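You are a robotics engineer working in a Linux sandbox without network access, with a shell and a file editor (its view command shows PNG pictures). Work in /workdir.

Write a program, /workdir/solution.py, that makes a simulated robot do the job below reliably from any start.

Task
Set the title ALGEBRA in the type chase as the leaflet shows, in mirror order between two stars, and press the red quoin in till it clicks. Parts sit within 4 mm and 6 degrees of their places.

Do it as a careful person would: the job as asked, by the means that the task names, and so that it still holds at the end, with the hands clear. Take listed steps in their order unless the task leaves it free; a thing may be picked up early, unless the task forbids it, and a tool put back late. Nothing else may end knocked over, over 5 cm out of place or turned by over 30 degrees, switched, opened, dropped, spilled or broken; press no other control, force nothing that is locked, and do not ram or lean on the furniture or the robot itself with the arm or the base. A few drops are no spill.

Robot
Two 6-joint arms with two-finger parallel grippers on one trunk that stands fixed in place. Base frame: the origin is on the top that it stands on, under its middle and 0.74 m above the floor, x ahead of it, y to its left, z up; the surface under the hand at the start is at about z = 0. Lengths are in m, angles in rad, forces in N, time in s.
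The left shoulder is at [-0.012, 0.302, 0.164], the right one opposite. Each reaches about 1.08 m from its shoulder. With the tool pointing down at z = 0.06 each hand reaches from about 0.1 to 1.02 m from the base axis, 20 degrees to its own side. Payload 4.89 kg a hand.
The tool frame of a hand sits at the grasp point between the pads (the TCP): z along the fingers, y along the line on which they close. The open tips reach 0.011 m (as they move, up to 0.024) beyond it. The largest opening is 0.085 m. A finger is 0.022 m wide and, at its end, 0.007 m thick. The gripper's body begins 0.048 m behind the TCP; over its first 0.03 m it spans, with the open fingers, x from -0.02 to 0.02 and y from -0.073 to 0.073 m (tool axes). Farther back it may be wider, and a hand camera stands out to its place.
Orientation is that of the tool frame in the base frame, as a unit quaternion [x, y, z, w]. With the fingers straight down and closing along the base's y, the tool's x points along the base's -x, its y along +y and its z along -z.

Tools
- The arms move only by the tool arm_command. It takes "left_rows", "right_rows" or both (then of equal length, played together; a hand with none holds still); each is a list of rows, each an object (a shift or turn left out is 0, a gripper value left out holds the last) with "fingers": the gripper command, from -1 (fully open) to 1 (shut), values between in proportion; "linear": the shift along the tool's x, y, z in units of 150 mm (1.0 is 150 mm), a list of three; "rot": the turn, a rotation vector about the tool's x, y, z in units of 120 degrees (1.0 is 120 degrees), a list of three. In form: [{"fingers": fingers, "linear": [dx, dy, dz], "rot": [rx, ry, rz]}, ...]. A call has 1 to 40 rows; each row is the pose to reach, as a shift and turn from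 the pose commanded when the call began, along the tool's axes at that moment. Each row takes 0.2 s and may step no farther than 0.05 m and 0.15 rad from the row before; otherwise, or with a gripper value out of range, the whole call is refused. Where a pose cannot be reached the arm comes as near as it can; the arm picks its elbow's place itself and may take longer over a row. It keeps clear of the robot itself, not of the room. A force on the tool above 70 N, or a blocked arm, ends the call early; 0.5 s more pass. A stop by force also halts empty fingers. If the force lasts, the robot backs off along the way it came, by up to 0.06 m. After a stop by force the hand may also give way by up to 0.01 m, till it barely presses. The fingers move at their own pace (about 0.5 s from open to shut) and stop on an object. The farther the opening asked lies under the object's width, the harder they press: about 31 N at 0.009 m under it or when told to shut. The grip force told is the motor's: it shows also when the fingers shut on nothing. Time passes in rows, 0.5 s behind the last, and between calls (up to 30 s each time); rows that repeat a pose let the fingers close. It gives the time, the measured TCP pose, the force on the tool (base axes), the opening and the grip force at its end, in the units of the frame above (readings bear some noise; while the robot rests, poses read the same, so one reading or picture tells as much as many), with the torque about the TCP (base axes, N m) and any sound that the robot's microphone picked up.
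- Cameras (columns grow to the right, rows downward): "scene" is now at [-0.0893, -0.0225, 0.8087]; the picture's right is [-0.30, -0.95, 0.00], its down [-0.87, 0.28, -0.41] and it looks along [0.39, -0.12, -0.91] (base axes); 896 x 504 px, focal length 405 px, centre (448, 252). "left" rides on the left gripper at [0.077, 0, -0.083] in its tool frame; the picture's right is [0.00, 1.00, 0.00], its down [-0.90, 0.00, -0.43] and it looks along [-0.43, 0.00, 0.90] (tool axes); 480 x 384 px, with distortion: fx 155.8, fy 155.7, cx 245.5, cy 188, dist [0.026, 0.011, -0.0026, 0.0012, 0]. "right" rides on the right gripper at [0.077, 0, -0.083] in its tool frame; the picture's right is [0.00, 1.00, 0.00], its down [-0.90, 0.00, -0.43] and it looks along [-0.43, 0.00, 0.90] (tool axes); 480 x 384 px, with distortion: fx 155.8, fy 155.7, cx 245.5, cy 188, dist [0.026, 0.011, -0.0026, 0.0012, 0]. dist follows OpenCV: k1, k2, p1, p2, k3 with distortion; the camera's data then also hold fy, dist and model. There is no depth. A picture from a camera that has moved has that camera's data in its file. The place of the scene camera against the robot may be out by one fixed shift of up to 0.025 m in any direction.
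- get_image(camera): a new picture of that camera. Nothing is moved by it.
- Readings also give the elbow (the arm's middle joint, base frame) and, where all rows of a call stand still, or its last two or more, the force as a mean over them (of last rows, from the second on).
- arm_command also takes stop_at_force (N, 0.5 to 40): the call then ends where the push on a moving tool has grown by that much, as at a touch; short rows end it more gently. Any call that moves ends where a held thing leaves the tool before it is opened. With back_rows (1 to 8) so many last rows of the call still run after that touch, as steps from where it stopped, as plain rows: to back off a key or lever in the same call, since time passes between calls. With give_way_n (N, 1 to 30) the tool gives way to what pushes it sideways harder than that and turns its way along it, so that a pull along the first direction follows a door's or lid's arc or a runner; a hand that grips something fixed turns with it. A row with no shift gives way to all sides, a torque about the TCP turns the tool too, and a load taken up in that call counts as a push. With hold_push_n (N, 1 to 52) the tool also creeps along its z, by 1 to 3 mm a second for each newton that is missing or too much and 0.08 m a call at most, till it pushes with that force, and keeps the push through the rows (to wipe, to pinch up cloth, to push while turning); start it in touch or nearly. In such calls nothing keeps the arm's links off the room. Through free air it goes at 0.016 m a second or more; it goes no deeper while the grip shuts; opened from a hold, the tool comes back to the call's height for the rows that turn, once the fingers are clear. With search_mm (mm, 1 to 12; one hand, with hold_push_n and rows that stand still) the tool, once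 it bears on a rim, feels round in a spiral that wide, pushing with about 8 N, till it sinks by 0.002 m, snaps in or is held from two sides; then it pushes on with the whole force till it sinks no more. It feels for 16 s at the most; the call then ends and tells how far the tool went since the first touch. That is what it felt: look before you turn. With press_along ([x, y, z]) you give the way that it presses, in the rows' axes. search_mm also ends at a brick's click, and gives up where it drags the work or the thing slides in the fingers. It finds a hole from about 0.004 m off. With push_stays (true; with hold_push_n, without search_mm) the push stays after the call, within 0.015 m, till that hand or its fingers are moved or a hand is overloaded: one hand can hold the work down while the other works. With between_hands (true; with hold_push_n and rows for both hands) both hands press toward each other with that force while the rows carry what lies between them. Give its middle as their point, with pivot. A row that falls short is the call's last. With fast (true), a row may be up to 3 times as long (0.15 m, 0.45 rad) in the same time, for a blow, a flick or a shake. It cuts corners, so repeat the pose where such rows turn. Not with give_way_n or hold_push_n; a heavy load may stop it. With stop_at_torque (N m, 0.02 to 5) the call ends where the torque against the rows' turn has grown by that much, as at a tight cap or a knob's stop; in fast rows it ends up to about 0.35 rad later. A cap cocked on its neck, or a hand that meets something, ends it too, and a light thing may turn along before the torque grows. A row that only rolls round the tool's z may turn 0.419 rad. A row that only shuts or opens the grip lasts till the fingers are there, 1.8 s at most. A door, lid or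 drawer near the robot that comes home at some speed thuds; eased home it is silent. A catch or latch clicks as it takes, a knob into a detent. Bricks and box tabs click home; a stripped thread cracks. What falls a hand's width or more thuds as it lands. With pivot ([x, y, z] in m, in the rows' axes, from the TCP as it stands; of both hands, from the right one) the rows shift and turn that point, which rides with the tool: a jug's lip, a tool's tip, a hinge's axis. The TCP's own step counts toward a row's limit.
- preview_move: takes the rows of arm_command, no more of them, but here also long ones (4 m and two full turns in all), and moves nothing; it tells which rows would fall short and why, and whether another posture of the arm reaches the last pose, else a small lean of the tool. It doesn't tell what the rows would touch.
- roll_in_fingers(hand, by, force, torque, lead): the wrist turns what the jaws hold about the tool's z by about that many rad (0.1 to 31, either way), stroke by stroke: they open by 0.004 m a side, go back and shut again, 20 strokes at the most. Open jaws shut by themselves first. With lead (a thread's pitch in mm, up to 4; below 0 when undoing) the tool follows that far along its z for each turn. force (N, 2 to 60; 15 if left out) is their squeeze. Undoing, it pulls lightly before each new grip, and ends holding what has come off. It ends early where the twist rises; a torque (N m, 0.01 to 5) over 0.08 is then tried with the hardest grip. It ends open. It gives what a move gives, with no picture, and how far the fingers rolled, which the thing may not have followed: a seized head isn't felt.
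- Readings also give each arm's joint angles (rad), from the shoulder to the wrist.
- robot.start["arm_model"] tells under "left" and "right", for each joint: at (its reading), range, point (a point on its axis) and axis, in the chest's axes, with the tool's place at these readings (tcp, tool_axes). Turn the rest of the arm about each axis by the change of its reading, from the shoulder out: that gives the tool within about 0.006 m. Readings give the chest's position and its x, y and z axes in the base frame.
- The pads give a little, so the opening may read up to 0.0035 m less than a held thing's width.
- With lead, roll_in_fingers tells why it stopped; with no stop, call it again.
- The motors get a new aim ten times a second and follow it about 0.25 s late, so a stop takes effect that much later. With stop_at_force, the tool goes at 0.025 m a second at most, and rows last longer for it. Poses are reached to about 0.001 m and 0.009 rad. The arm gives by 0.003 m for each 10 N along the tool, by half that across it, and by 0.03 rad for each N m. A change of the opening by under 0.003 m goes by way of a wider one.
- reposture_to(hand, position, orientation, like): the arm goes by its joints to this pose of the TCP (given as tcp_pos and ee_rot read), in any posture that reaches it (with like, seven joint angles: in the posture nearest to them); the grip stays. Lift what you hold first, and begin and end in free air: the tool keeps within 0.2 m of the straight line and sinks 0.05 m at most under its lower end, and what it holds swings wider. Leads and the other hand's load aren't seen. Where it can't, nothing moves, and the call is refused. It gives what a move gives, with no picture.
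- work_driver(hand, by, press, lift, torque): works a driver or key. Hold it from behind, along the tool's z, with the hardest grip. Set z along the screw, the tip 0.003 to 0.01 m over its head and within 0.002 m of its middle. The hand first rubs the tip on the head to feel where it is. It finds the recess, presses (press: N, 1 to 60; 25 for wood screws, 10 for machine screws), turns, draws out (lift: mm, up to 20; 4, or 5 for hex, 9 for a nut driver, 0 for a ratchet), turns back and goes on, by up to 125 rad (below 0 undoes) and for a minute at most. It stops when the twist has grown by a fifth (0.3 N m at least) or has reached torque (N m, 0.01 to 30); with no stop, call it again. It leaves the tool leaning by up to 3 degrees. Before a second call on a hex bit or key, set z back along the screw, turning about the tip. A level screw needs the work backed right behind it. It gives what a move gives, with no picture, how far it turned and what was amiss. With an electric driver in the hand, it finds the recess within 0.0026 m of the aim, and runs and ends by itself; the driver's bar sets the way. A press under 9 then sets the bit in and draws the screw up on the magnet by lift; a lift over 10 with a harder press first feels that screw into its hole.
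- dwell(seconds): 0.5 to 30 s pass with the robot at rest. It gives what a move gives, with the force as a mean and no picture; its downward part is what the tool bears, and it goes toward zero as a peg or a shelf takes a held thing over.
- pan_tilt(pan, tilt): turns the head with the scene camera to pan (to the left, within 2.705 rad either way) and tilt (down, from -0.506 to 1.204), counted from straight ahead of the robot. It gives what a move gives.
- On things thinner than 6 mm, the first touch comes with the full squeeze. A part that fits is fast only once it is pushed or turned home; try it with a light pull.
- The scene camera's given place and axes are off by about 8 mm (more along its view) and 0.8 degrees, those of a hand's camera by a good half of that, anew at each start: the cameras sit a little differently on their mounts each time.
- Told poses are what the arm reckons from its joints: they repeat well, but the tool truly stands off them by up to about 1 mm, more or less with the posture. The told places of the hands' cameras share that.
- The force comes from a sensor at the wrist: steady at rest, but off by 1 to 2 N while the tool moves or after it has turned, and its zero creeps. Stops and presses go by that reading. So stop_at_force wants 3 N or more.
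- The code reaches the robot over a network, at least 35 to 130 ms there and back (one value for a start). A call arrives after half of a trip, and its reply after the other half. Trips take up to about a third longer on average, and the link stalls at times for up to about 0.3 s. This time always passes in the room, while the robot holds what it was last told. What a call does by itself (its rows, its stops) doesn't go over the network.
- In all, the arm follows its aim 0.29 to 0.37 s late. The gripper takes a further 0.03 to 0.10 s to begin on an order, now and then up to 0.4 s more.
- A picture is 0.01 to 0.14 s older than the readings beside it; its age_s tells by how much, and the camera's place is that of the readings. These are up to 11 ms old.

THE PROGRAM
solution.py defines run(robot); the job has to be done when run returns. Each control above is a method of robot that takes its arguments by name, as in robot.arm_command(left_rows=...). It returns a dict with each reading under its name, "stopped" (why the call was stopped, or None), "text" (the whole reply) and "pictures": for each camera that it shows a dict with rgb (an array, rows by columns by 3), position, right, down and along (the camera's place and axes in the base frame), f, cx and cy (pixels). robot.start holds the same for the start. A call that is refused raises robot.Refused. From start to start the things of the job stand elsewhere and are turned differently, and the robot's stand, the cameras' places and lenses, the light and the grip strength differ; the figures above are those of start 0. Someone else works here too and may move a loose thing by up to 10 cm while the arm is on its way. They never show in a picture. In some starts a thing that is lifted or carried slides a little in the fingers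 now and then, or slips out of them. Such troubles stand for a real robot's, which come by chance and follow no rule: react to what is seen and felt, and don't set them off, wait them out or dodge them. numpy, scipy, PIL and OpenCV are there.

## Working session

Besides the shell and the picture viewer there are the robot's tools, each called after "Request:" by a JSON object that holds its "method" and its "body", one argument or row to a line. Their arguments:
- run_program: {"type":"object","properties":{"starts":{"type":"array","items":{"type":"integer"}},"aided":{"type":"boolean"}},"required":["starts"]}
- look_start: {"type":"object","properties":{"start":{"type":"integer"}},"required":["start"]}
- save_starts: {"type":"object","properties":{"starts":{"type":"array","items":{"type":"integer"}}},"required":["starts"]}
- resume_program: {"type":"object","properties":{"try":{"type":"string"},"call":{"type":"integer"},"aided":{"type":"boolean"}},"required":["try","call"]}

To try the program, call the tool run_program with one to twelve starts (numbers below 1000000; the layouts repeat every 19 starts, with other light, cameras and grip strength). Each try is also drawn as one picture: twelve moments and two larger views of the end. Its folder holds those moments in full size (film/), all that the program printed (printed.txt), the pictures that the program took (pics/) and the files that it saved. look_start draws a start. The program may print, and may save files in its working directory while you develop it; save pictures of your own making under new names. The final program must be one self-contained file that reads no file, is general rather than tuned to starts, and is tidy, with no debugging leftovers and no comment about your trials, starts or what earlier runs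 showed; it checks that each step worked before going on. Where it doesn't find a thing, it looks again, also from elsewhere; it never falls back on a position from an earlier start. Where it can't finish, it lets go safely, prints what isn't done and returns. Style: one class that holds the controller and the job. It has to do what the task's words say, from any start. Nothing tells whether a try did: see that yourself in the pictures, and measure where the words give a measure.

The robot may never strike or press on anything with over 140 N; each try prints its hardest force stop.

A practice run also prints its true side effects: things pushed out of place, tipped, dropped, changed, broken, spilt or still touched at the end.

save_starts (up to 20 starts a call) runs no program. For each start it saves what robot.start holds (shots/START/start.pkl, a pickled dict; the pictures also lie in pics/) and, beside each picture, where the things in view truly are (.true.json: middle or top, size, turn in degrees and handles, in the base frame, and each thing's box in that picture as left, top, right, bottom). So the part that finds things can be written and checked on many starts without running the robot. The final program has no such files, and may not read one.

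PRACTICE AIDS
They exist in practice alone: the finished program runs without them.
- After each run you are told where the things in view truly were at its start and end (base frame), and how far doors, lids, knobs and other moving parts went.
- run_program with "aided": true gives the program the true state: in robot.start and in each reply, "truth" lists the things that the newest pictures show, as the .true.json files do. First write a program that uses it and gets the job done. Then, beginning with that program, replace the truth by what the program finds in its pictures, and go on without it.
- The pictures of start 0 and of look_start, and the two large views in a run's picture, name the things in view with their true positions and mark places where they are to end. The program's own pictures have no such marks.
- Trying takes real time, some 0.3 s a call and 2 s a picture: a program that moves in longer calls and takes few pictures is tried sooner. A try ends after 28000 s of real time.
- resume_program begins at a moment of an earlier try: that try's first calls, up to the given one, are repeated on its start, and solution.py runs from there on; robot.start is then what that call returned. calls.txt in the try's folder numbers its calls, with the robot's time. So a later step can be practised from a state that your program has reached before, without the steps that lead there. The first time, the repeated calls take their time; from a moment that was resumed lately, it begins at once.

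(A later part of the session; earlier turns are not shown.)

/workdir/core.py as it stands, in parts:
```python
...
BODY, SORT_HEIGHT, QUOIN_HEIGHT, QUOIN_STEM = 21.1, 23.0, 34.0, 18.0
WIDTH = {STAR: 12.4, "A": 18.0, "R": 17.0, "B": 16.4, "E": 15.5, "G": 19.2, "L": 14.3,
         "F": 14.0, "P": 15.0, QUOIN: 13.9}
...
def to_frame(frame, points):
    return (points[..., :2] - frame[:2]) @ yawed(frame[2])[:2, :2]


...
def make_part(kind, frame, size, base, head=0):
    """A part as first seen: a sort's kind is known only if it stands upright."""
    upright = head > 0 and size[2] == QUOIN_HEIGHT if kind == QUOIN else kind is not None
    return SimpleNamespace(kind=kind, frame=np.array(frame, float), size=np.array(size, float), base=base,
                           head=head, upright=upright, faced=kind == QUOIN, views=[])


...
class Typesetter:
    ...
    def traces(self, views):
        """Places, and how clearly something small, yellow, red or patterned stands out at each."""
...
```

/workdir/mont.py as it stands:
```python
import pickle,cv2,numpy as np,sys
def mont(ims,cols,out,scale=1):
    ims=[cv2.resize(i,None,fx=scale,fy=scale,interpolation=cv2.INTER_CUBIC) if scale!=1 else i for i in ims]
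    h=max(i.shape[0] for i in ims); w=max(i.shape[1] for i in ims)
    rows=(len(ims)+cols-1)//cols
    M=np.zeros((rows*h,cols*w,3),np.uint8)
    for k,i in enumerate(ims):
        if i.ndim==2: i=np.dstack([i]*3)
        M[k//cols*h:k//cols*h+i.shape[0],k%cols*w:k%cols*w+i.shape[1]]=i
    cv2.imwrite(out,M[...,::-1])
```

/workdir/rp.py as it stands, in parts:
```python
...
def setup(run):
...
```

```bash
cd /workdir; sed -n 900,1348p core.py
```

```text
                if view is None:
                    continue
                star.views.append(view)
                face = self.read_face([view], top_of(star), level(star.frame[2]), 5, STAR, np.pi)
                across, along = heading(star.frame[2] + side * np.pi / 2), heading(star.frame[2])
                wall = grid(np.arange(4, 14, 0.5), np.linspace(-4, 4, 9)) @ np.array([-UP, along])
                profile = sample(shade(view), project(view, face.middle + across * BODY / 2 + wall)).mean(1)
                dip = (np.minimum(profile[:-12], profile[12:]) - profile[6:-6]).max()
                self.note("nick", side, face.score, dip)
                if face.score > 0.55 and dip > 0.1:
                    star.frame[2] += np.pi * (side > 0)
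                    star.faced = True
                    return True
            face = self.read_face(star.views, top_of(star), level(0), 5, STAR)
            if face.score < 0.6:
                break
            star.frame = np.r_[face.middle[:2], face.turn]
        return False

    def find_face(self, part):
        """Look at a lying sort's sides for its face. False if that may be on a side out of sight.

        The sort's x is turned to the face, or else to such a side.
        """
        hidden = []
        for quarter in (0, 2, 1, 3):
            bearing = part.frame[2] + quarter * np.pi / 2
            view = self.look_at(middle_of(part), [bearing], 105, 115)
            if view is None:
                hidden.append(quarter)
                continue
            part.views.append(view)
            plane = np.array([heading(bearing + np.pi / 2), UP])
            face = self.read_face([view], middle_of(part) + heading(bearing) * SORT_HEIGHT / 2, plane, 5,
                                  period=np.pi / 2)
            self.note("side", np.degrees(bearing), face.kind, face.score, face.frame)
            if face.score > 0.68:
                sizes = [(SORT_HEIGHT, BODY, WIDTH[face.kind]), (SORT_HEIGHT, WIDTH[face.kind], BODY)]
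                part.size = np.array(sizes[bool(abs(np.cos(face.turn)) > 0.7)])
                part.kind, part.faced, part.frame[2] = face.kind, True, bearing
                self.refit(part, part.views)
                return True
        if hidden:
            part.frame[2] += hidden[0] * np.pi / 2
            part.size[:2] = np.roll(part.size[:2], hidden[0])
        return not hidden

    def refit(self, part, views, reach=5):
        """Correct a part's frame from the views. False if the last of them does not show it there."""
        if shows_face(part):
            face = self.read_face(views[-1:], top_of(part), level(part.frame[2]), reach, part.kind, 2 * np.pi)
            found, frame = face.score > 0.52, np.r_[face.middle[:2], part.frame[2] + face.turn]
            scores = face.score  #dev
        else:
            scores, box = fit_box(views[-4:], part.frame[:2], [(*part.size, part.head)], part.base, 4)
            found, frame = scores.mean() > 0.4 and scores[-1] > 0.25, box.frame
        change = np.r_[frame[:2] - part.frame[:2], wrap(frame[2] - part.frame[2], np.pi / 2)]
        self.note("refit", part.kind, scores, change * [1, 1, 57.3])
        if not found or np.linalg.norm(change[:2]) > 7 or abs(change[2]) > 0.4:
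            return False
        part.frame += change
        return True

    # ---- Handling

    def grasp(self, part, turn, lean, shift, spare, depth=GRIP_DEPTH):
        """The tool's pose, the opening and the part's width for a grip near its top; turn is in quarters."""
        angle = turn * np.pi / 2
        tool = yawed(part.frame[2] + angle) @ pitched(lean) @ DOWN
        tips = top_of(part) + shift * heading(part.frame[2] + angle % np.pi)
        tips[2] = max(tips[2] - depth, part.base + 2.5 + FINGER_WIDTH / 2 * abs(np.sin(lean)))
        width = part.size @ abs(heading(angle + np.pi / 2))
        return (tips - TIP * tool[:, 2], tool), width + 2 * spare, width

    def grasp_fits(self, hand, part, grip):
        pose, gap, _ = self.grasp(part, *grip)
        return all(self.headroom(p, gap, part) > 1.5 and self.suits_arm(hand, p) for p in (pose, backed(pose, HOVER)))

    def choose_grip(self, part, grips):
        """The first of the grips that a hand can take, with that hand put to work."""
        for hand in self.hands_for(part.frame[1]):
            tried = set()
            for grip in grips:
                if len(tried) < 12 and grip[:2] not in tried and self.grasp_fits(hand, part, grip):
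                    tried.add(grip[:2])
                    self.use(hand)
                    pose = self.grasp(part, *grip)[0]
                    if self.can_reach(backed(pose, HOVER), pose):
                        return grip
        return None

    def pick(self, part, grip):
        """Look at the part once more, take it and lift it."""
        self.note("PICK", self.hand, part.kind, part.frame, tuple(round(float(g), 2) for g in grip))
        if not self.travel(backed(self.grasp(part, *grip)[0], HOVER)):
            return False
        self.forget(part)
        self.blanks.append(part.frame[:2].copy())
        if not self.refit(part, part.views + [self.look()]):
            return False
        pose, gap, width = self.grasp(part, *grip)
        if self.headroom(pose, gap, margin=0) < 0:
            self.note("no room")
            return False
        if self.follow([backed(pose, 20)], gap=gap):
            self.lower(pose, 8)
        if np.linalg.norm(self.pose()[0] - pose[0]) < 3:
            self.set_fingers(SHUT)
            position, axes = self.pose()
            self.note("gripped", self.gap(), width, position - pose[0])
            if self.gap() > WIDTH[STAR] - 3.5:
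                middle = (middle_of(part) - position) @ axes * [1, 0, 1]
                self.load = SimpleNamespace(part=part, middle=middle, width=self.gap(),
                                            axes=pose[1].T @ yawed(part.frame[2]))
                self.withdraw()
                return self.load is not None
            self.set_fingers(gap)
        self.note("no grip", self.pose()[0] - pose[0], self.state["stopped"])
        self.withdraw()
        return False

    def carrying(self, middle, axes):
        """The tool's pose that gives the load this middle and these axes."""
        tool = axes @ self.load.axes.T
        return middle - tool @ self.load.middle, tool

    def load_middle(self):
        position, axes = self.pose()
        return position + axes @ self.load.middle

    def release(self):
        if self.load:
            gap, self.load = self.load.width + 10, None
            self.set_fingers(gap)
        self.withdraw()

    def free_spots(self):
        """Level, roomy places on the board that both cameras can circle, nearest first."""
        points = to_world(self.board, grid(np.arange(-280, 281, 20), np.arange(-120, 111, 10)), 0).reshape(-1, 3)
        points[:, 2] = self.surface(points)
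        good = (self.surface(points, 24) == points[:, 2]) & (points[:, 2] <= TRAY_Z)
        good &= self.skyline(points, 38) <= RIM_Z
        for base in self.base.values():
            good &= np.linalg.norm(points[:, :2] - base, axis=1) > 310
        return sorted(points[good], key=lambda point: np.linalg.norm(point - self.pose()[0]))

    def can_stand_up(self, part, spot, yaw):
        """Whether the part could be stood up if it lay at the spot, with about this yaw."""
        placed = [make_part(None, (*spot[:2], yaw + off), part.size, spot[2]) for off in (-0.2, 0.2)]
        return all(any(self.grasp_fits(hand, each, grip) for hand in SIDE for grip in UPENDING_GRIPS[:3])
                   for each in placed)

    def resting_poses(self, upend=False):
        """Free spots with poses that set the load down there, on its former base or with its x up.

        What stays lying should be easy to stand up.
        """
        part = self.load.part
        turn, height = (pitched(-np.pi / 2), part.size[0]) if upend else (np.eye(3), part.size[2])
        spots = [spot for spot in self.free_spots() if distance(part, spot[:2]) > 25]
        for choosy, spot in product((not upend and not part.upright, False), spots[::3][:12]):
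            poses = {yaw: self.carrying(spot + height / 2 * UP, yawed(yaw) @ turn)
                     for yaw in np.arange(16) * np.pi / 8}
            yaws = sorted(poses, key=lambda yaw: abs(self.posture(self.hand, poses[yaw])[5]))
            yaws = (yaw for yaw in yaws if self.suits_arm(self.hand, poses[yaw])
                    and self.headroom(poses[yaw], self.load.width + 10) > 1
                    and (not choosy or self.can_stand_up(part, spot, yaw)))
            yield from ((spot, poses[yaw]) for yaw in islice(yaws, 3))

    def put_down(self, choices):
        """Set the load down at the first of the spots that can be reached, and look at it."""
        blocked = None
        for spot, (position, axes) in choices:
            above = (position + 14 * UP, axes)
            if spot is blocked or not self.can_reach(above, (position, axes)):
                continue
            self.note("put down", spot)
            if self.travel(self.lifted(above)) and self.load:
                self.lower((position - 10 * UP, axes), 4)
            if not self.load:
                break
            self.note("put at", self.pose()[0] - position)
            if np.linalg.norm(self.pose()[0] - position) < 11.5:
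                self.release()
                return self.inspect(spot[:2]) is not None
            blocked = spot
        return False

    def move_aside(self, part):
        """Bring a part, or else one that hems it in, to a place where it is easy to see and to grip."""
        def awkwardness(grip):
            turn, lean, shift, spare, depth = grip
            return (10 * abs(lean) + abs(shift) - spare - 1.5 * depth + 12 * bool(turn % 1)
                    + 2 * self.setbacks * self.random.random())

        grips = sorted(product(np.arange(16) / 4, (0, 0.3, -0.3, 0.6, -0.6, 0.8, -0.8, 1.0), (0, 5, -5, 9, -9),
                               (7, 4), (GRIP_DEPTH, 6, 3.5)), key=awkwardness)
        others = [other for other in self.loose if other is not part and distance(other, part.frame[:2]) < 50]
        for each, choice in ([(each, grips[:500]) for each in [part] + others if each.kind not in self.homes]
                             + [(each, grips) for each in [part] + others]):
            grip = self.choose_grip(each, choice)
            if grip:
                return self.pick(each, grip) and self.put_down(self.resting_poses())
        return False

    def stand_up(self, part):
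        """Give a lying part a quarter turn towards standing: gripped leaning one way, set down the other."""
        if not part.faced:
            if not self.find_face(part):
                return self.move_aside(part)
            if part.kind:
                return True
        grip = self.choose_grip(part, UPENDING_GRIPS)
        if grip is None:
            return self.move_aside(part)
        return self.pick(part, grip) and self.put_down(self.resting_poses(upend=True))

    # ---- Setting the line

    def in_slot(self, u, v, foot):
        """The tool's pose that holds the load over or in the slot, its foot at that height."""
        return self.carrying(to_world(self.chase, (u, v), foot + self.load.part.size[2] / 2),
                             yawed(self.chase[2]))

    def foot(self):
        return self.load_middle()[2] - self.load.part.size[2] / 2

    def sits_in_hand(self, view):
        """Whether the load still is about where it was gripped."""
        x, y, _ = self.pose()[1] @ self.load.axes[:, 0]
        part, middle = self.load.part, self.load_middle()[:2]
        part.frame, part.base = np.r_[middle, np.arctan2(y, x)], self.foot()
        return self.refit(part, [view], (6, 2)) and distance(part, middle) < 3.5

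    def line_end(self):
        return SLOT[0] + sum(part.size[0] for part in self.seated)

    def next_place(self, kind):
        """The u of the next part's middle when the line is packed to the left."""
        return (self.line_end() + SLOT[1]) / 2 if kind == QUOIN else self.line_end() + WIDTH[kind] / 2

    def enter_slot(self, u):
        """Lower the load into the slot, feeling for it where it lands on a rim or on its neighbour."""
        across, along = iter((0.6, -0.6, 1.2, -1.2, 1.8, -1.8)), iter((1.5, 3))
        v, shift, height = 0, 0, SLOT_Z + SORT_HEIGHT + 5
        while v is not None and shift is not None:
            self.follow([self.in_slot(u + shift, v, height)])
            if self.load:
                self.lower(self.in_slot(u + shift, v, SLOT_Z - 2), 4)
            if not self.load:
                break
            self.note("enter", shift, v, to_frame(self.chase, self.load_middle()) - (u, 0), self.foot(),
                      self.state[self.hand + "_ft_force"], self.state[self.hand + "_wrist_torque"])
            if self.foot() < CHASE_Z - 1.5:
                return True
            if self.foot() < SLOT_Z + SORT_HEIGHT - 3:
                v = next(across, None)
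            else:
                shift = next(along, None)
            height = self.foot() + 3
            self.rise(3)
            if not self.load:
                break
        return False

    def insert(self):
        """Set the load next in the line. True once it is seen to sit there."""
        part = self.load.part
        u = self.next_place(part.kind)
        entry = u if part.kind == QUOIN else u + 2
        if not self.travel(self.in_slot(entry, 0, SLOT_Z + SORT_HEIGHT + 8)) or not self.load:
            return False
        view = self.look()
        if not self.sits_in_hand(view) or not self.track_chase(view):
            return False
        if self.enter_slot(entry):
            if part.kind == QUOIN:
                self.press_home()
            else:
                v = to_frame(self.chase, self.load_middle())[1]
                self.follow([self.in_slot(u - 0.3, v, self.foot() + 0.7)], step=1, stop_at_force=4)
                self.note("slid", self.load and to_frame(self.chase, self.load_middle()) - (u, 0), self.state[self.hand + "_ft_force"])
        elif self.load:
            return False
        self.release()
        return self.confirm(part, u)

    def press_home(self):
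        for force in (15, 25, 40):
            if self.load and not self.clicked:
                position, axes = self.pose()
                self.lower((position - 14 * UP, axes), force)
                self.note("press", force, self.clicked, self.pose()[0])

    def sits_at(self, part, u, view):
        part.frame, part.base = np.r_[to_world(self.chase, (u, 0), 0)[:2], self.chase[2]], SLOT_Z
        fits = self.refit(part, [view])
        offset = to_frame(self.chase, part.frame) - (u, 0)
        self.note("sits", part.kind, fits, offset)
        part.frame = np.r_[to_world(self.chase, (u, 0), 0)[:2], self.chase[2]]
        return fits and np.linalg.norm(offset) < 2.8

    def confirm(self, part, u):
        """Look whether the part sits in the slot at u, and if so count it as set."""
        place = to_world(self.chase, (u, 0), SLOT_Z + SORT_HEIGHT)
        for again in range(3):
            view = self.look_at(place, [self.chase[2] + again * np.pi - np.pi / 2]) if again else self.look()
            if view and self.track_chase(view) and self.sits_at(part, u, view):
                self.seated.append(part)
                return True
        self.inspect(place[:2])
        return False

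    def set_part(self, part):
        """Take an upright part to its place in the line."""
        if part.kind == STAR and not part.faced and not self.find_nick(part):
            return self.move_aside(part)
        # The fingers keep clear of the neighbour on the left; the camera looks along the chase.
        shift = 0 if part.kind == QUOIN else (FINGER_WIDTH - part.size[0]) / 2 + 1
        turns = (2, 0) if self.next_place(part.kind) < 0 else (0, 2)
        grip = self.choose_grip(part, [(turn, 0, shift, spare) for spare in (7, 4) for turn in turns])
        if grip is None:
            return self.move_aside(part)
        return self.pick(part, grip) and abs(self.gap() - BODY) < 1.2 and self.insert()

    def put_back(self, part):
        """Take an upright spare sort to where it stood at first."""
        home = self.homes[part.kind]
        grip = self.choose_grip(part, [(turn % 4, 0, 0, 7) for turn in np.arange(4) + self.setbacks])
        if grip is None:
            return self.move_aside(part)
        return self.pick(part, grip) and self.put_down(
            [(middle_of(home), self.carrying(middle_of(home), yawed(home.frame[2])))])

    def strays(self):
        """The kinds of the spare sorts that are not known to stand as they did at first."""
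        return [kind for kind, home in self.homes.items() if not any(
            part.kind == kind and part.upright and distance(part, home.frame[:2]) < 30
            and abs(wrap(part.frame[2] - home.frame[2])) < 0.35 for part in self.loose)]

    def advance(self, kind):
        """Take the next step towards having a part of this kind in its place. False if it went wrong."""
        in_the_way = [part for part in self.loose if inside(to_frame(self.chase, part.frame), SLOT, 24)]
        if in_the_way:
            return self.move_aside(in_the_way[0])
        parts = [part for part in self.loose if part.kind == kind or not part.upright]
        if not parts:
            return False
        part = min(parts, key=lambda part: (not part.upright, part.kind != kind, part.faced))
        if not part.upright:
            return self.stand_up(part)
        return self.put_back(part) if kind in SPARES else self.set_part(part)

    def recover(self):
        """Put down what is held and look at everything anew."""
        self.setbacks += 1
        self.note("SETBACK", self.setbacks)
        if self.load:
            self.put_down(self.resting_poses())
        if self.load:
            self.let_go()
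        if self.setbacks % 4 == 0:
            self.loose = []
        views = self.overview()
        if views:
            self.refind_chase(views)
            self.survey(views)

    def let_go(self):
        """Lower the load onto whatever lies below, and open the hand."""
        position, axes = self.pose()
        self.lower((position - self.load_middle()[2] * UP, axes), 4)
        self.release()

    def work_off(self, remaining):
        """Work till remaining gives no more kinds, or the first of them has had its share of attempts."""
        while remaining():
            count, self.setbacks, self.blanks = len(remaining()), 0, []
            for _ in range(30):
                if not self.advance(remaining()[0]):
                    self.recover()
                if len(remaining()) < count:
                    break
                if self.setbacks >= 10:
                    return
            else:
                return

    def ready_camera(self, hand):
        for attempt in range(3):
            if (self.chase is not None and attempt == 0) or self.find_chase():
                self.use(hand)
                if self.calibrate():
                    return True
        return False

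    def prepare(self):
        """Park both hands, calibrate their cameras, and find the chase, the board and the parts."""
        for hand in SIDE:
            self.hand = hand
            self.rise(max(0, 350 - self.pose()[0][2]))
            self.park()
        if not all(self.ready_camera(hand) for hand in SIDE):
            return False
        while self.setbacks < 3:
            views = self.overview()
            if views and self.find_board(views):
                self.survey(views)
                return True
            self.setbacks += 1
        return False

    def tidy_up(self):
        """Look whether a falling part has hit a spare sort, and if so put that back."""
        if self.dropped:
            self.loose = [part for part in self.loose if part.kind not in self.homes]
            for home in self.homes.values():
                self.inspect(home.frame[:2])
        self.work_off(self.strays)

    def unset(self):
        return LINE[len(self.seated):]

    def report(self):
        if self.unset():
            print("Not done: still to be set:", " ".join(self.unset()))
        elif not self.clicked:
            print("Not done: the quoin is in, but no click was heard.")
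        else:
            print("The line is set and the quoin has clicked.")
        if self.strays():
            print("Not done: spare sorts that may be out of place:", " ".join(self.strays()))

    def run(self):
        try:
            if self.prepare():
                self.work_off(self.unset)
            if not self.unset():
                self.tidy_up()
        except self.robot.Refused as refusal:
            print("A move was refused:", refusal)
        if self.load:
            self.let_go()
        self.park()
        self.report()


def run(robot):
    Typesetter(robot).run()
```

```bash
cd /workdir; cat dev.py stress.py rp.py ed.py ev.sh nt.sh pv.py t37.py; ls runs | tail -20
```

```text
# ---- dev hooks
import time, traceback, pickle
np.set_printoptions(suppress=True, precision=2, linewidth=220)
def strip(o): return {**o,'pictures':{c:{k:v for k,v in p.items() if k!='rgb'} for c,p in (o.get('pictures') or {}).items()}}
class Counted:
    def __init__(s, r): s.r=r; s.n=0; s.pics=0; s.start=r.start; s.Refused=r.Refused; s.truth={}; s.log=[('start',{},strip(r.start))]
    def __getattr__(s, name):
        f=getattr(s.r,name)
        def g(**k):
            s.n+=1; s.pics+=name=='get_image'; out=f(**k); s.log.append((name,k,strip(out)))
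            if name=='get_image': s.truth=out.get('truth') or []
            return out
        return g
def note(self,*w):
    f=lambda x: f"{x:.2f}" if isinstance(x,(float,np.floating)) else str(x).replace('\n',' ')[:520]
    LOG.write(f"[{self.robot.n} t{self.state['t']:.0f}] "+' '.join(map(f,w))+'\n'); LOG.flush()
Typesetter.note=note
def true_near(self,part):
    T=[t for t in self.robot.truth if t['name'].startswith(('brass','star','quoin'))]
    if not T: return ''
    t=min(T,key=lambda t:np.linalg.norm(np.array(t['centre'][:2])*1000-part.frame[:2]))
    k=t['name'][6].upper() if t['name'][0]=='b' else {'s':'*','q':'Q'}[t['name'][0]]
    d=np.array(t['centre'])*1000-middle_of(part)
    return f"true {k} off {d.round(1)} yaw {wrap(t['yaw']-np.degrees(part.frame[2]),180 if k in '*Q' else 360):.0f} tilt {t['tilt']}"
def _wrap():
    refit,identify=Typesetter.refit,Typesetter.identify
    def r(self,part,*a):
        ok=refit(self,part,*a); x=true_near(self,part)
        if x: self.note('   ',x)
        return ok
    def i(self,*a):
        p=identify(self,*a)
        if p is not None and true_near(self,p): self.note('   ',p.kind,true_near(self,p))
        return p
    Typesetter.refit,Typesetter.identify=r,i
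_wrap()
def run(robot):
    global LOG
    LOG=open('notes.txt','w'); c=Counted(robot); t=Typesetter(c); t0=time.process_time()
    try: t.run()
    except Exception: print(traceback.format_exc()[-900:])
    pickle.dump(c.log,open('rec.pkl','wb'))
    print('calls',c.n,'pics',c.pics,'t',round(t.state['t']),'cpu',round(time.process_time()-t0))


# ---- dev stress: deliberate drops
_travel=Typesetter.travel
_rng=np.random.default_rng()
_a=_rng.choice(np.arange(2,9),2,replace=False); _b=_rng.choice([i for i in range(9) if i not in _a],1)
_plan={_a[0]:['row'],_a[1]:['spare'],_b[0]:[_rng.choice([0.15,0.5,0.8,1.0])],9:[_rng.choice([0.15,0.5,0.8,1.0])]}
def travel(self,goal):
    todo=_plan.get(len(self.seated))
    if self.load and todo and inside(to_frame(self.chase,goal[0]),SLOT,10):
        f=todo.pop(0); p,a=self.pose()
        tilt=rotation(_rng.uniform(0.1,0.55)*heading(_rng.uniform(0,6.28)))
        if f=='row': q,a=np.r_[self.seated[len(self.seated)//2].frame[:2]+_rng.normal(size=2)*4,80],goal[1]; tilt=np.eye(3) if _rng.random()<.5 else tilt
        elif f=='spare': q=np.r_[min(self.homes.values(),key=lambda h:distance(h,p[:2])).frame[:2],80]+9*heading(_rng.uniform(0,6.28))
        else: q,a=p+f*(goal[0]-p),(a if f<0.6 else goal[1])
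        for T in (tilt,np.eye(3)):
            pose=self.lifted((q-(T@a@self.load.middle)*[1,1,0],T@a))
            if self.suits_arm(self.hand,pose): break
        _travel(self,pose)
        if self.load:
            self.note('DROP',self.load.part.kind,f,self.load_middle(),to_frame(self.chase,self.load_middle())); self.load=None; self.dropped=True; self.set_fingers(OPEN)
        return False
    return _travel(self,goal)
Typesetter.travel=travel
"""Recorded runs: views (with the calibrated mounts) and truth by call number."""
import pickle,glob,cv2,numpy as np,os,importlib.util,sys
from types import SimpleNamespace
np.set_printoptions(suppress=True,precision=2,linewidth=200)
class Stop(Exception): pass
class Replay:
    class Refused(Exception): pass
    def __init__(s,run,until=10**9):
        s.log=pickle.load(open(f'runs/{run}/rec.pkl','rb')); s.start=s.log[0][2]; s.n=0; s.until=until
        fs=sorted((f for f in glob.glob(f'runs/{run}/pics/*.png') if not os.path.basename(f).startswith('000')),key=lambda f:int(os.path.basename(f).split('_')[0]))
        s.files=dict(zip([i for i,l in enumerate(s.log) if l[0]=='get_image'],fs))
    def reply(s,n):
        out=s.log[n][2]
        if n in s.files:
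            c=s.log[n][1]['camera']; out={**out,'pictures':{c:{**out['pictures'][c],'rgb':cv2.imread(s.files[n])[...,::-1]}}}
        return out
    def __getattr__(s,name):
        def g(**k):
            s.n+=1
            if s.n>s.until or s.n>=len(s.log): raise Stop
            assert s.log[s.n][0]==name,(s.n,name,s.log[s.n][0]); return s.reply(s.n)
        return g
def controller(run,until):
    """the run's own code, replayed up to a call"""
    src=open(f'runs/{run}/solution.py').read().split('# ---- dev hooks')[0]; g={'__name__':'old'}; exec(src,g)
    r=Replay(run,until); t=g['Typesetter'](r)
    try: t.run()
    except Stop: pass
    return t,r
def setup(run):
    import core
    f=f'runs/{run}/cal.pkl'
    if not os.path.exists(f):
        n=next(int(l[1:].split()[0]) for l in open(f'runs/{run}/notes.txt') if 'sightings' in l or ' trace ' in l)
        t,r=controller(run,n); pickle.dump((t.mount,t.white,t.chase,t.board),open(f,'wb'))
    r=Replay(run); t=core.Typesetter(r); t.mount,t.white,t.chase,t.board=pickle.load(open(f,'rb'))
    def view(n,held=False):
        n=max(k for k in r.files if k<=n); r.n=n-1; t.hand=r.log[n][1]['camera']
        t.state=next(l[2] for l in r.log[n::-1] if l[0] in('arm_command','start')); t.load=held or None
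        v=t.look(); t.load=None; v.truth=[x for x in r.log[n][2].get('truth') or [] if x['name'].startswith(('brass','star','quoin'))]; v.n=n; return v
    return t,r,view
def crop(v,P,half=22,z=6):
    import core
    c=core.project(v,np.array(P,float)); M=np.array([[z,0,z*(half-c[0])],[0,z,z*(half-c[1])]])
    return cv2.warpAffine(np.clip(v.rgb,0,255).astype(np.uint8),M,(2*half*z,2*half*z),flags=cv2.INTER_CUBIC),lambda X:(core.project(v,X)-c+half)*z
def draw(v,box,half=22,z=6):
    import core
    mid=np.r_[box[:2],box[6]+box[5]/2]; im,f=crop(v,mid,half,z); C=f(mid+core.CORNERS*box[3:6]/2@core.yawed(box[2]).T)
    for i,j in core.EDGES: cv2.line(im,tuple(map(int,C[i].clip(-9999,9999).round())),tuple(map(int,C[j].clip(-9999,9999).round())),(0,255,255),1)
    cv2.putText(im,str(v.n),(2,12),0,0.4,(0,255,0),1)
    return im
class Ed:
    def __init__(s,f='core.py'): s.f=f; s.s=open(f).read()
    def cut(s,a,b,new):
        i=s.s.index(a); j=s.s.index(b,i); s.s=s.s[:i]+new+s.s[j:]
    def rep(s,a,b,n=1):
        assert s.s.count(a)>=1,a
        s.s=s.s.replace(a,b) if n==0 else s.s.replace(a,b,n)
    def save(s): open(s.f,'w').write(s.s)
for d in "$@"; do echo == $d; grep -E "DROP|LOST|SETBACK|STOPPED|no room|no grip|sits|put down" runs/$d/notes.txt | sed 's/ t[0-9]*\]//; s/  */ /g' | awk '/SETBACK/{printf " S%s@%s",$3,substr($1,2); next} /sits/{printf " %s%s",$3,($4=="True"?"+":"-"); next} /put down/{printf " put"; next} /no grip/{printf " nogrip@%s",substr($1,2); next} /no room/{printf " noroom@%s",substr($1,2); next} /left the tool/{next} /STOPPED/{printf " STOP@%s",substr($1,2); next} {printf "\n%s |", substr($0,2,60)}' ; echo; done
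# usage: nt.sh run_dir [from-call] [to-call] [width]
awk -v a=${2:-0} -v b=${3:-99999} '{n=substr($1,2)+0} n>=a && n<=b' runs/$1/notes.txt | sed 's/^\[\([0-9]*\) t[0-9]*\]/\1/; s/  */ /g; s/hand would fall short: //; s/(1 is at the shoulder)//; s/\[ /[/g; s/ \]/]/g; s/ tilt 0$//' | awk '/^[0-9]+ (. |None )?true/{sub(/^[0-9]+ /,""); printf " | %s",$0; next} {printf "%s%s",(NR>1?"\n":""),$0} END{print ""}' | cut -c1-${4:-150}
# usage: pv.py run cols scale call[:x0,y0,x1,y1] ...   (call = number of the get_image call)
import sys,glob,cv2,numpy as np
from mont import mont
run,cols,scale=sys.argv[1],int(sys.argv[2]),float(sys.argv[3])
calls=[int(l.split()[0]) for l in open(f'runs/{run}/calls.txt') if 'get_image' in l]
fs=sorted((f for f in glob.glob(f'runs/{run}/pics/*.png') if not f.split('/')[-1].startswith('000')),key=lambda f:int(f.split('/')[-1].split('_')[0]))
ims=[]
for a in sys.argv[4:]:
    c,*box=a.split(':'); c=int(c); k=max(i for i,x in enumerate(calls) if x<=c)
    im=cv2.imread(fs[k])[...,::-1].copy()
    if box: x0,y0,x1,y1=map(int,box[0].split(',')); im=im[y0:y1,x0:x1].copy()
    cv2.putText(im,str(calls[k]),(2,12),0,0.4,(0,255,255),1); ims.append(im)
print(len(calls),len(fs))
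mont(ims,cols,'v/a.png',scale)
from rp import *
import core,re
from core import *
ims=[]
for run,n,seated in (('016_start6',405,'*ARBEG'),('016_start8',299,'*AR'),('015_start10',None,''),('016_start2',None,'')):
    t,r,view=setup(run)
    n=n or next(int(l[1:].split()[0]) for l in open(f'runs/{run}/notes.txt') if 'sightings' in l)
    vs=[view(k) for k in [k for k in sorted(r.files) if k<=n][-8:]]
    t.seated=[make_part(k,(0,0,0),(WIDTH[k],BODY,23),20) for k in seated]
    P,C=t.traces(vs)
    T={tuple(x['centre']) for v in vs for x in v.truth}; vals=[]
    for c in T:
        d=np.linalg.norm(P-np.array(c[:2])*1000,axis=-1)
        if inside(to_frame(t.chase,np.array(c)*1000),SLOT,2): continue
        vals.append([C[d<8].max(),C[(d>19)&(d<21)].max(),C[(d>24)&(d<26)].max()])
    print(run,np.array(vals).T)
    ims.append(cv2.applyColorMap(np.clip(C.T[::-1]*255,0,255).astype(np.uint8),cv2.COLORMAP_TURBO))
cv2.imwrite('v/a.png',np.vstack([np.hstack(ims[:2]),np.hstack(ims[2:])]))
010_start12
011_start12
012_start2
012_start3
012_start4
013_start2
013_start3
013_start4
014_start17
015_start10
015_start2
015_start4
015_start5
016_start11
016_start2
016_start6
016_start8
017_start15
017_start16
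017_start8
```

```bash
cd /workdir; sh ev.sh 017_start8 017_start16 017_start15; cat runs/017_start8/printed.txt | tail -5; ls runs/017_start8
```

```text
== 017_start8
 *+ put A+ put R+ B+
271 DROP E 0.15 [404.36 -56.53 77.74] [-19.48 68.37] | S1@272 put put E+ G+
405 DROP L spare [ 380.31 -237.93 76.05] [162.12 44.34] | S1@406 put put L+
506 DROP A row [345.55 -45.15 72.21] [-31.19 8.45] | S1@507 nogrip@569 S2@570 S3@606 S4@660 S5@732 S6@757 S7@782 S8@807 nogrip@877 S9@878 put put put A+ *+
1039 DROP Q 0.80 [ 333.25 -171.38 81.68] [94.82 -3.59] | S1@1040 put put Q+
== 017_start16
 *+ A+
199 DROP R 0.50 [298.02 -44.09 77.78] [ 67.26 -39.73] | S1@200 put put put R+ B+ E+ put
391 DROP G spare [318.47 186.27 76.93] [-163.84 -19.1 ] | S1@392 put G+ L+ put A+
541 DROP * row [333.12 32.38 72.36] [-10.1 -2.99] | S1@542 nogrip@612 S2@613 nogrip@652 S3@653 S4@694 put put *+
823 DROP Q 1.00 [337.04 -47.6 79.99] [71. 0.41] | S1@824 S2@859 put Q+
== 017_start15

156 LOST * [ 467.2 -113.7 92.4] 0.00 | S1@156 *+ A+ put put
264 LOST L [ 433.9 -326.2 89.4] 0.00 | S1@264 put put
342 LOST R [ 454.8 -292.2 92.7] 0.00 | S2@342 nogrip@381 S3@382 nogrip@460 S4@461 nogrip@626 S5@627 put
736 LOST B [358. 273.9 96.9] 0.00 | S6@736 S7@775 put S8@936 nogrip@1049 S9@1050 S10@1124
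The line is set and the quoin has clicked.
calls 1136 pics 296 t 1607 cpu 171
calls.txt
film
film.png
notes.txt
pics
printed.txt
rec.pkl
solution.py
```

```bash
cd /workdir; sh nt.sh 017_start8 500 900 190
```

```text
501 refit A 0.95 [0.04 0.34 -0.04] | true A off [1.1 -1.2 0.5] yaw -1
504 gripped 21.10 21.10 [0.17 -0.58 0.3]
506 DROP A row [345.55 -45.15 72.21] [-31.19 8.45]
507 SETBACK 1
532 refind 0.86 [0. 0. 0.]
532 trace [342.5 22.5] 0.31
538 face [342.5 22.5] P 0.33 [347.73 8.2 35.] 24.62
538 boxes 0.23 [34 21 13]@17 0.27 [34 21 13]@30 0.23 [23 21 19]@15 0.25 [23 13 21]@30
538 trace [512.5 -121.5] 0.29
544 face [512.5 -121.5] L 0.53 [515.8 -135.24 40.] -2.81
544 boxes 0.29 [13 21 34]@0 0.27 [34 21 13]@17 0.31 [13 21 34]@12 0.41 [23 21 13]@0 0.39 [23 21 19]@22 0.37 [23 21 19]@13
544 trace [358.5 -41.5] 0.28
550 face [358.5 -41.5] L 0.42 [345.39 -33.2 53.] 230.84
550 boxes 0.31 [13 21 34]@31 0.44 [23 21 16]@35
550 trace [508.5 -47.5] 0.27
556 face [508.5 -47.5] * 0.38 [520.23 -39.82 35.] 137.03
556 boxes 0.27 [13 21 34]@1 0.24 [13 21 34]@13 0.47 [23 21 13]@0 0.34 [23 21 13]@12
556 trace [338.5 -183.5] 0.26
562 face [338.5 -183.5] L 0.48 [351.46 -177.12 35.] 270.94
562 boxes 0.87 [34 21 13]@18 0.63 [34 21 13]@30 0.29 [23 21 19]@12 0.26 [23 21 19]@32 | Q true L off [1.5 70.6 -5.] yaw -180
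563 PICK right Q [335.49 -173.56 1.57] (3.0, 0.0, 0.0, 7.0, 10.5)
565 refit Q [0.39 0.86 0.49] [0.32 -0.21 1.89] | true L off [1.2 70.8 -5.] yaw 178
568 gripped 0.00 34.00 [-0.2 0.37 -0.51]
569 no grip [-0.2 0.37 -0.51] None
570 SETBACK 2
595 refind 0.83 [1.5 -0. 0.]
595 trace [332.5 -99.5] 0.24
602 face [332.5 -99.5] G 0.96 [336.64 -85.64 43.] 269.57
602 boxes 0.39 [34 13 21]@43 0.38 [13 21 34]@20 0.40 [13 21 34]@30 0.58 [21 17 23]@47 0.84 [23 21 19]@20 0.76 [23 21 13]@30 | None true G off [3.7 2.1 -26.3] yaw -179
603 PICK right None [333.31 -88.1 1.55] (1.0, 0.0, 0.0, 7.0, 10.5)
606 refit None [0.88 0.3 0.24] [0.85 0.02 0.71] | true G off [3.7 2.1 -26.3] yaw -179
606 SETBACK 3
632 refind 0.86 [0. 0. 0.]
632 trace [412.5 -221.5] 0.26
639 face [412.5 -221.5] L 0.47 [411.02 -223.86 35.] -0.11
639 boxes 0.17 [13 21 34]@18 0.19 [13 21 34]@12 0.30 [23 21 19]@16 0.35 [23 21 13]@12
639 trace [512.5 -11.5] 0.24
645 face [512.5 -11.5] A 0.40 [502.1 -8.3 40.] 195.93
645 boxes 0.28 [13 21 34]@4 0.30 [13 21 34]@21 0.38 [34 21 13]@12 0.30 [13 21 34]@21 0.44 [23 21 13]@0 0.36 [23 21 19]@17 0.41 [23 21 13]@12 0.36 [23 21 19]@17
645 trace [332.5 -13.5] 0.24
651 face [332.5 -13.5] A 0.94 [336.79 -18.03 43.] 269.95
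651 boxes 0.27 [34 21 13]@43 0.25 [13 21 34]@20 0.32 [34 21 13]@30 0.42 [23 21 19]@43 0.65 [23 13 21]@20 0.64 [23 21 13]@30
651 trace [330.5 -53.5] 0.22
657 face [330.5 -53.5] L 0.85 [337.23 -53.26 43.] 266.82
657 boxes 0.31 [13 21 34]@44 0.34 [13 21 34]@24 0.29 [13 21 34]@31 0.48 [23 21 16]@43 0.61 [23 21 19]@20 0.59 [23 21 13]@33 | None true R off [10.1 6.8 -19.2] yaw 179
658 PICK right None [326.91 -42.76 1.58] (2.0, 0.0, 0.0, 7.0, 10.5)
660 refit None [0.28 0.58 0.19] [-0.91 -2.82 0.39] | true R off [10.1 6.8 -19.2] yaw 179
660 SETBACK 4
685 refind 0.85 [0. 0. 0.]
685 trace [468.5 -401.5] 0.89
692 face [468.5 -401.5] * 0.91 [469.88 -402.53 35.] 80.05 | * true * off [0.1 0.5 0.5] yaw 1
692 trace [314.5 94.5] 0.88
699 face [314.5 94.5] F 0.88 [312.17 94.12 39.] 269.83 | F true F off [0.8 -1.1 0.5] yaw 0
699 trace [380.5 -249.5] 0.88
706 face [380.5 -249.5] P 0.89 [380.98 -246.52 39.] 267.45 | P true P off [0. -0.5 0.5] yaw 1
706 trace [320.5 -269.5] 0.75
712 face [320.5 -269.5] L 0.29 [314.09 -281.31 39.] 279.11
712 boxes 1.12 [13 21 34]@16 0.31 [23 17 21]@24 | Q true Q off [0.2 -0.4 -0.] yaw -1
712 trace [412.5 236.5] 0.23
719 face [412.5 236.5] L 0.38 [399.28 235.45 35.] 267.08
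719 boxes 0.23 [13 21 34]@18 0.23 [13 21 34]@12 0.28 [23 21 13]@16 0.28 [23 21 19]@12
719 trace [512.5 -145.5] 0.22
726 face [512.5 -145.5] L 0.55 [516.6 -158.82 40.] -2.48
726 boxes 0.30 [34 21 13]@5 0.27 [13 21 34]@18 0.28 [13 21 34]@12 0.27 [13 21 34]@18 0.47 [23 21 16]@0 0.38 [23 21 19]@22 0.40 [23 21 19]@12 0.38 [23 21 19]@22
726 trace [336.5 -149.5] 0.21
732 face [336.5 -149.5] L 0.50 [341.21 -141.86 53.] -2.23
732 boxes 0.77 [34 21 13]@20 0.56 [34 21 13]@30 0.41 [23 21 13]@20 0.32 [21 17 23]@31 | Q true L off [-0.8 52.1 5.] yaw 0
732 SETBACK 5
757 refind 0.84 [1.5 -0. 0.]
757 SETBACK 6
782 refind 0.86 [0. 1.5 0.]
782 SETBACK 7
807 refind 0.85 [0. 0. 0.]
807 SETBACK 8
832 refind 0.84 [1.5 -0. 0.]
832 trace [380.5 -247.5] 0.91
838 face [380.5 -247.5] P 0.93 [381.04 -246.57 39.] 268.01 | P true P off [-0. -0.4 0.5] yaw -0
838 trace [470.5 -403.5] 0.88
844 face [470.5 -403.5] * 0.89 [469.81 -402.6 35.] 260.15 | * true * off [0.2 0.6 0.5] yaw 1
844 trace [316.5 94.5] 0.85
851 face [316.5 94.5] F 0.89 [312.18 93.71 39.] 269.00 | F true F off [0.8 -0.7 0.5] yaw 1
851 trace [318.5 -273.5] 0.78
858 face [318.5 -273.5] L 0.34 [316.68 -283.36 39.] 300.91
858 boxes 1.13 [13 21 34]@16 0.34 [21 13 23]@24 | Q true Q off [0.1 0.3 -0.] yaw -1
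858 trace [374.5 20.5] 0.23
864 face [374.5 20.5] L 0.40 [374.93 12.51 35.] -2.67
864 boxes 0.21 [13 21 34]@12 0.20 [13 21 34]@31 0.25 [23 17 21]@12 0.24 [21 17 23]@31
864 trace [308.5 -73.5] 0.21
870 face [308.5 -73.5] L 0.40 [307.81 -83.69 53.] 185.05
870 boxes 0.40 [13 21 34]@30 0.49 [23 21 13]@30 | None true E off [20. -3.5 -4.6] yaw -87
871 PICK right None [316.96 -65.48 -0.06] (0.0, -0.8, 0.0, 7.0, 10.5)
873 refit None [0.51 0.47 0.69] [-0.76 -0.27 -0.39] | true E off [20.8 -3.2 -4.6] yaw -86
876 gripped 0.00 21.10 [0.28 -0.26 -0.37]
877 no grip [0.28 -0.26 -0.37] None
878 SETBACK 9
```

```bash
cd /workdir; sh nt.sh 017_start8 878 960 170 | head -30; cat > t40.py <<'E'
from rp import *
import core,sys
from core import *
run,n=sys.argv[1],int(sys.argv[2])
t,r,view=setup(run)
vs=[view(k) for k in [k for k in sorted(r.files) if k<=n][-8:]]
T={}
for v in vs:
    for x in v.truth: T[x['name']]=x
for k,x in T.items(): print(k,to_frame(t.chase,np.array(x['centre'])*1000).round(0),round(x['centre'][2]*1000),x['yaw'],x['tilt'])
t.seated=[make_part(k,(0,0,0),(WIDTH[k],BODY,23),20) for k in sys.argv[3]]
P,C=t.traces(vs)
from mont import mont
mont([np.clip(v.rgb,0,255).astype(np.uint8) for v in vs],4,'v/a.png',1)
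cv2.imwrite('v/b.png',cv2.resize(cv2.applyColorMap(np.clip(C.T[::-1]*255,0,255).astype(np.uint8),cv2.COLORMAP_TURBO),None,fx=2,fy=2))
E
python t40.py 017_start8 532 '*ARBEGL'
```

```text
878 SETBACK 9
903 refind 0.84 [0. 0. 0.]
903 trace [276.5 -7.5] 1.42
909 face [276.5 -7.5] L 0.51 [274.24 2.31 35.] 274.70
909 boxes 0.27 [13 21 34]@12 0.99 [21 17 23]@12 | None true A off [1.3 -0.5 0.5] yaw 90 tilt 180
912 side 94.59 G 0.40 [5.13 -5.81 -0.11]
915 side 274.59 G 0.47 [-4.84 -0.85 3.14]
918 side 184.59 L 0.44 [-1.01 -6.3 1.49]
922 side 364.59 L 0.55 [0.14 -4.38 4.55]
923 PICK left None [275.73 -8.48 1.65] (1.0, 0.0, 0.0, 7.0, 10.5)
925 refit None [1.05 0.85 1.06 0.98] [0.01 0.09 5.17] | true A off [1.3 -0.6 0.5] yaw 85 tilt 180
928 gripped 21.10 21.10 [0.16 -0.4 -0.04]
930 put down [246.5 -17.5 12.]
932 put at [0.42 -0.32 -0.06]
940 face [246.5 -17.5] L 0.59 [253.6 -8.79 35.] 219.90
940 boxes 0.32 [34 21 13]@20 0.92 [21 17 23]@12 | None true A off [2.1 -0.1 0.5] yaw -91 tilt 180
943 side 45.56 L 0.56 [-3.26 -3.92 4.63]
946 side 225.56 A 0.32 [4.1 0.1 6.05]
949 side 135.56 A 0.37 [-5.92 3.3 0.28]
952 side 315.56 L 0.47 [3.64 -6.3 1.52]
953 PICK left None [244.89 -16.87 0.8] (2.0, -0.6, 2.5, 7.0)
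956 refit None [0.87 1.07 0.9 1.04] [0.63 0.51 -2.05] | true A off [1.5 -0.6 0.5] yaw -89 tilt 180
959 gripped 18.10 17.00 [0.34 0.01 0.27]
star ornament [-74.   0.] 32 -90.0 0
brass a letter [-31.   9.] 55 -90.0 0
brass r letter [-41.   0.] 32 -90.0 0
brass b letter [-24.   0.] 32 -90.0 0
brass e letter [-8.  0.] 32 -90.0 0
brass g letter [9. 0.] 32 -90.0 0
brass l letter [26.  0.] 32 -90.0 0
quoin [189. -18.] 33 -56.0 0
brass f letter [-170.  -24.] 28 -90.0 0
brass p letter [170.  44.] 28 -92.0 0
```

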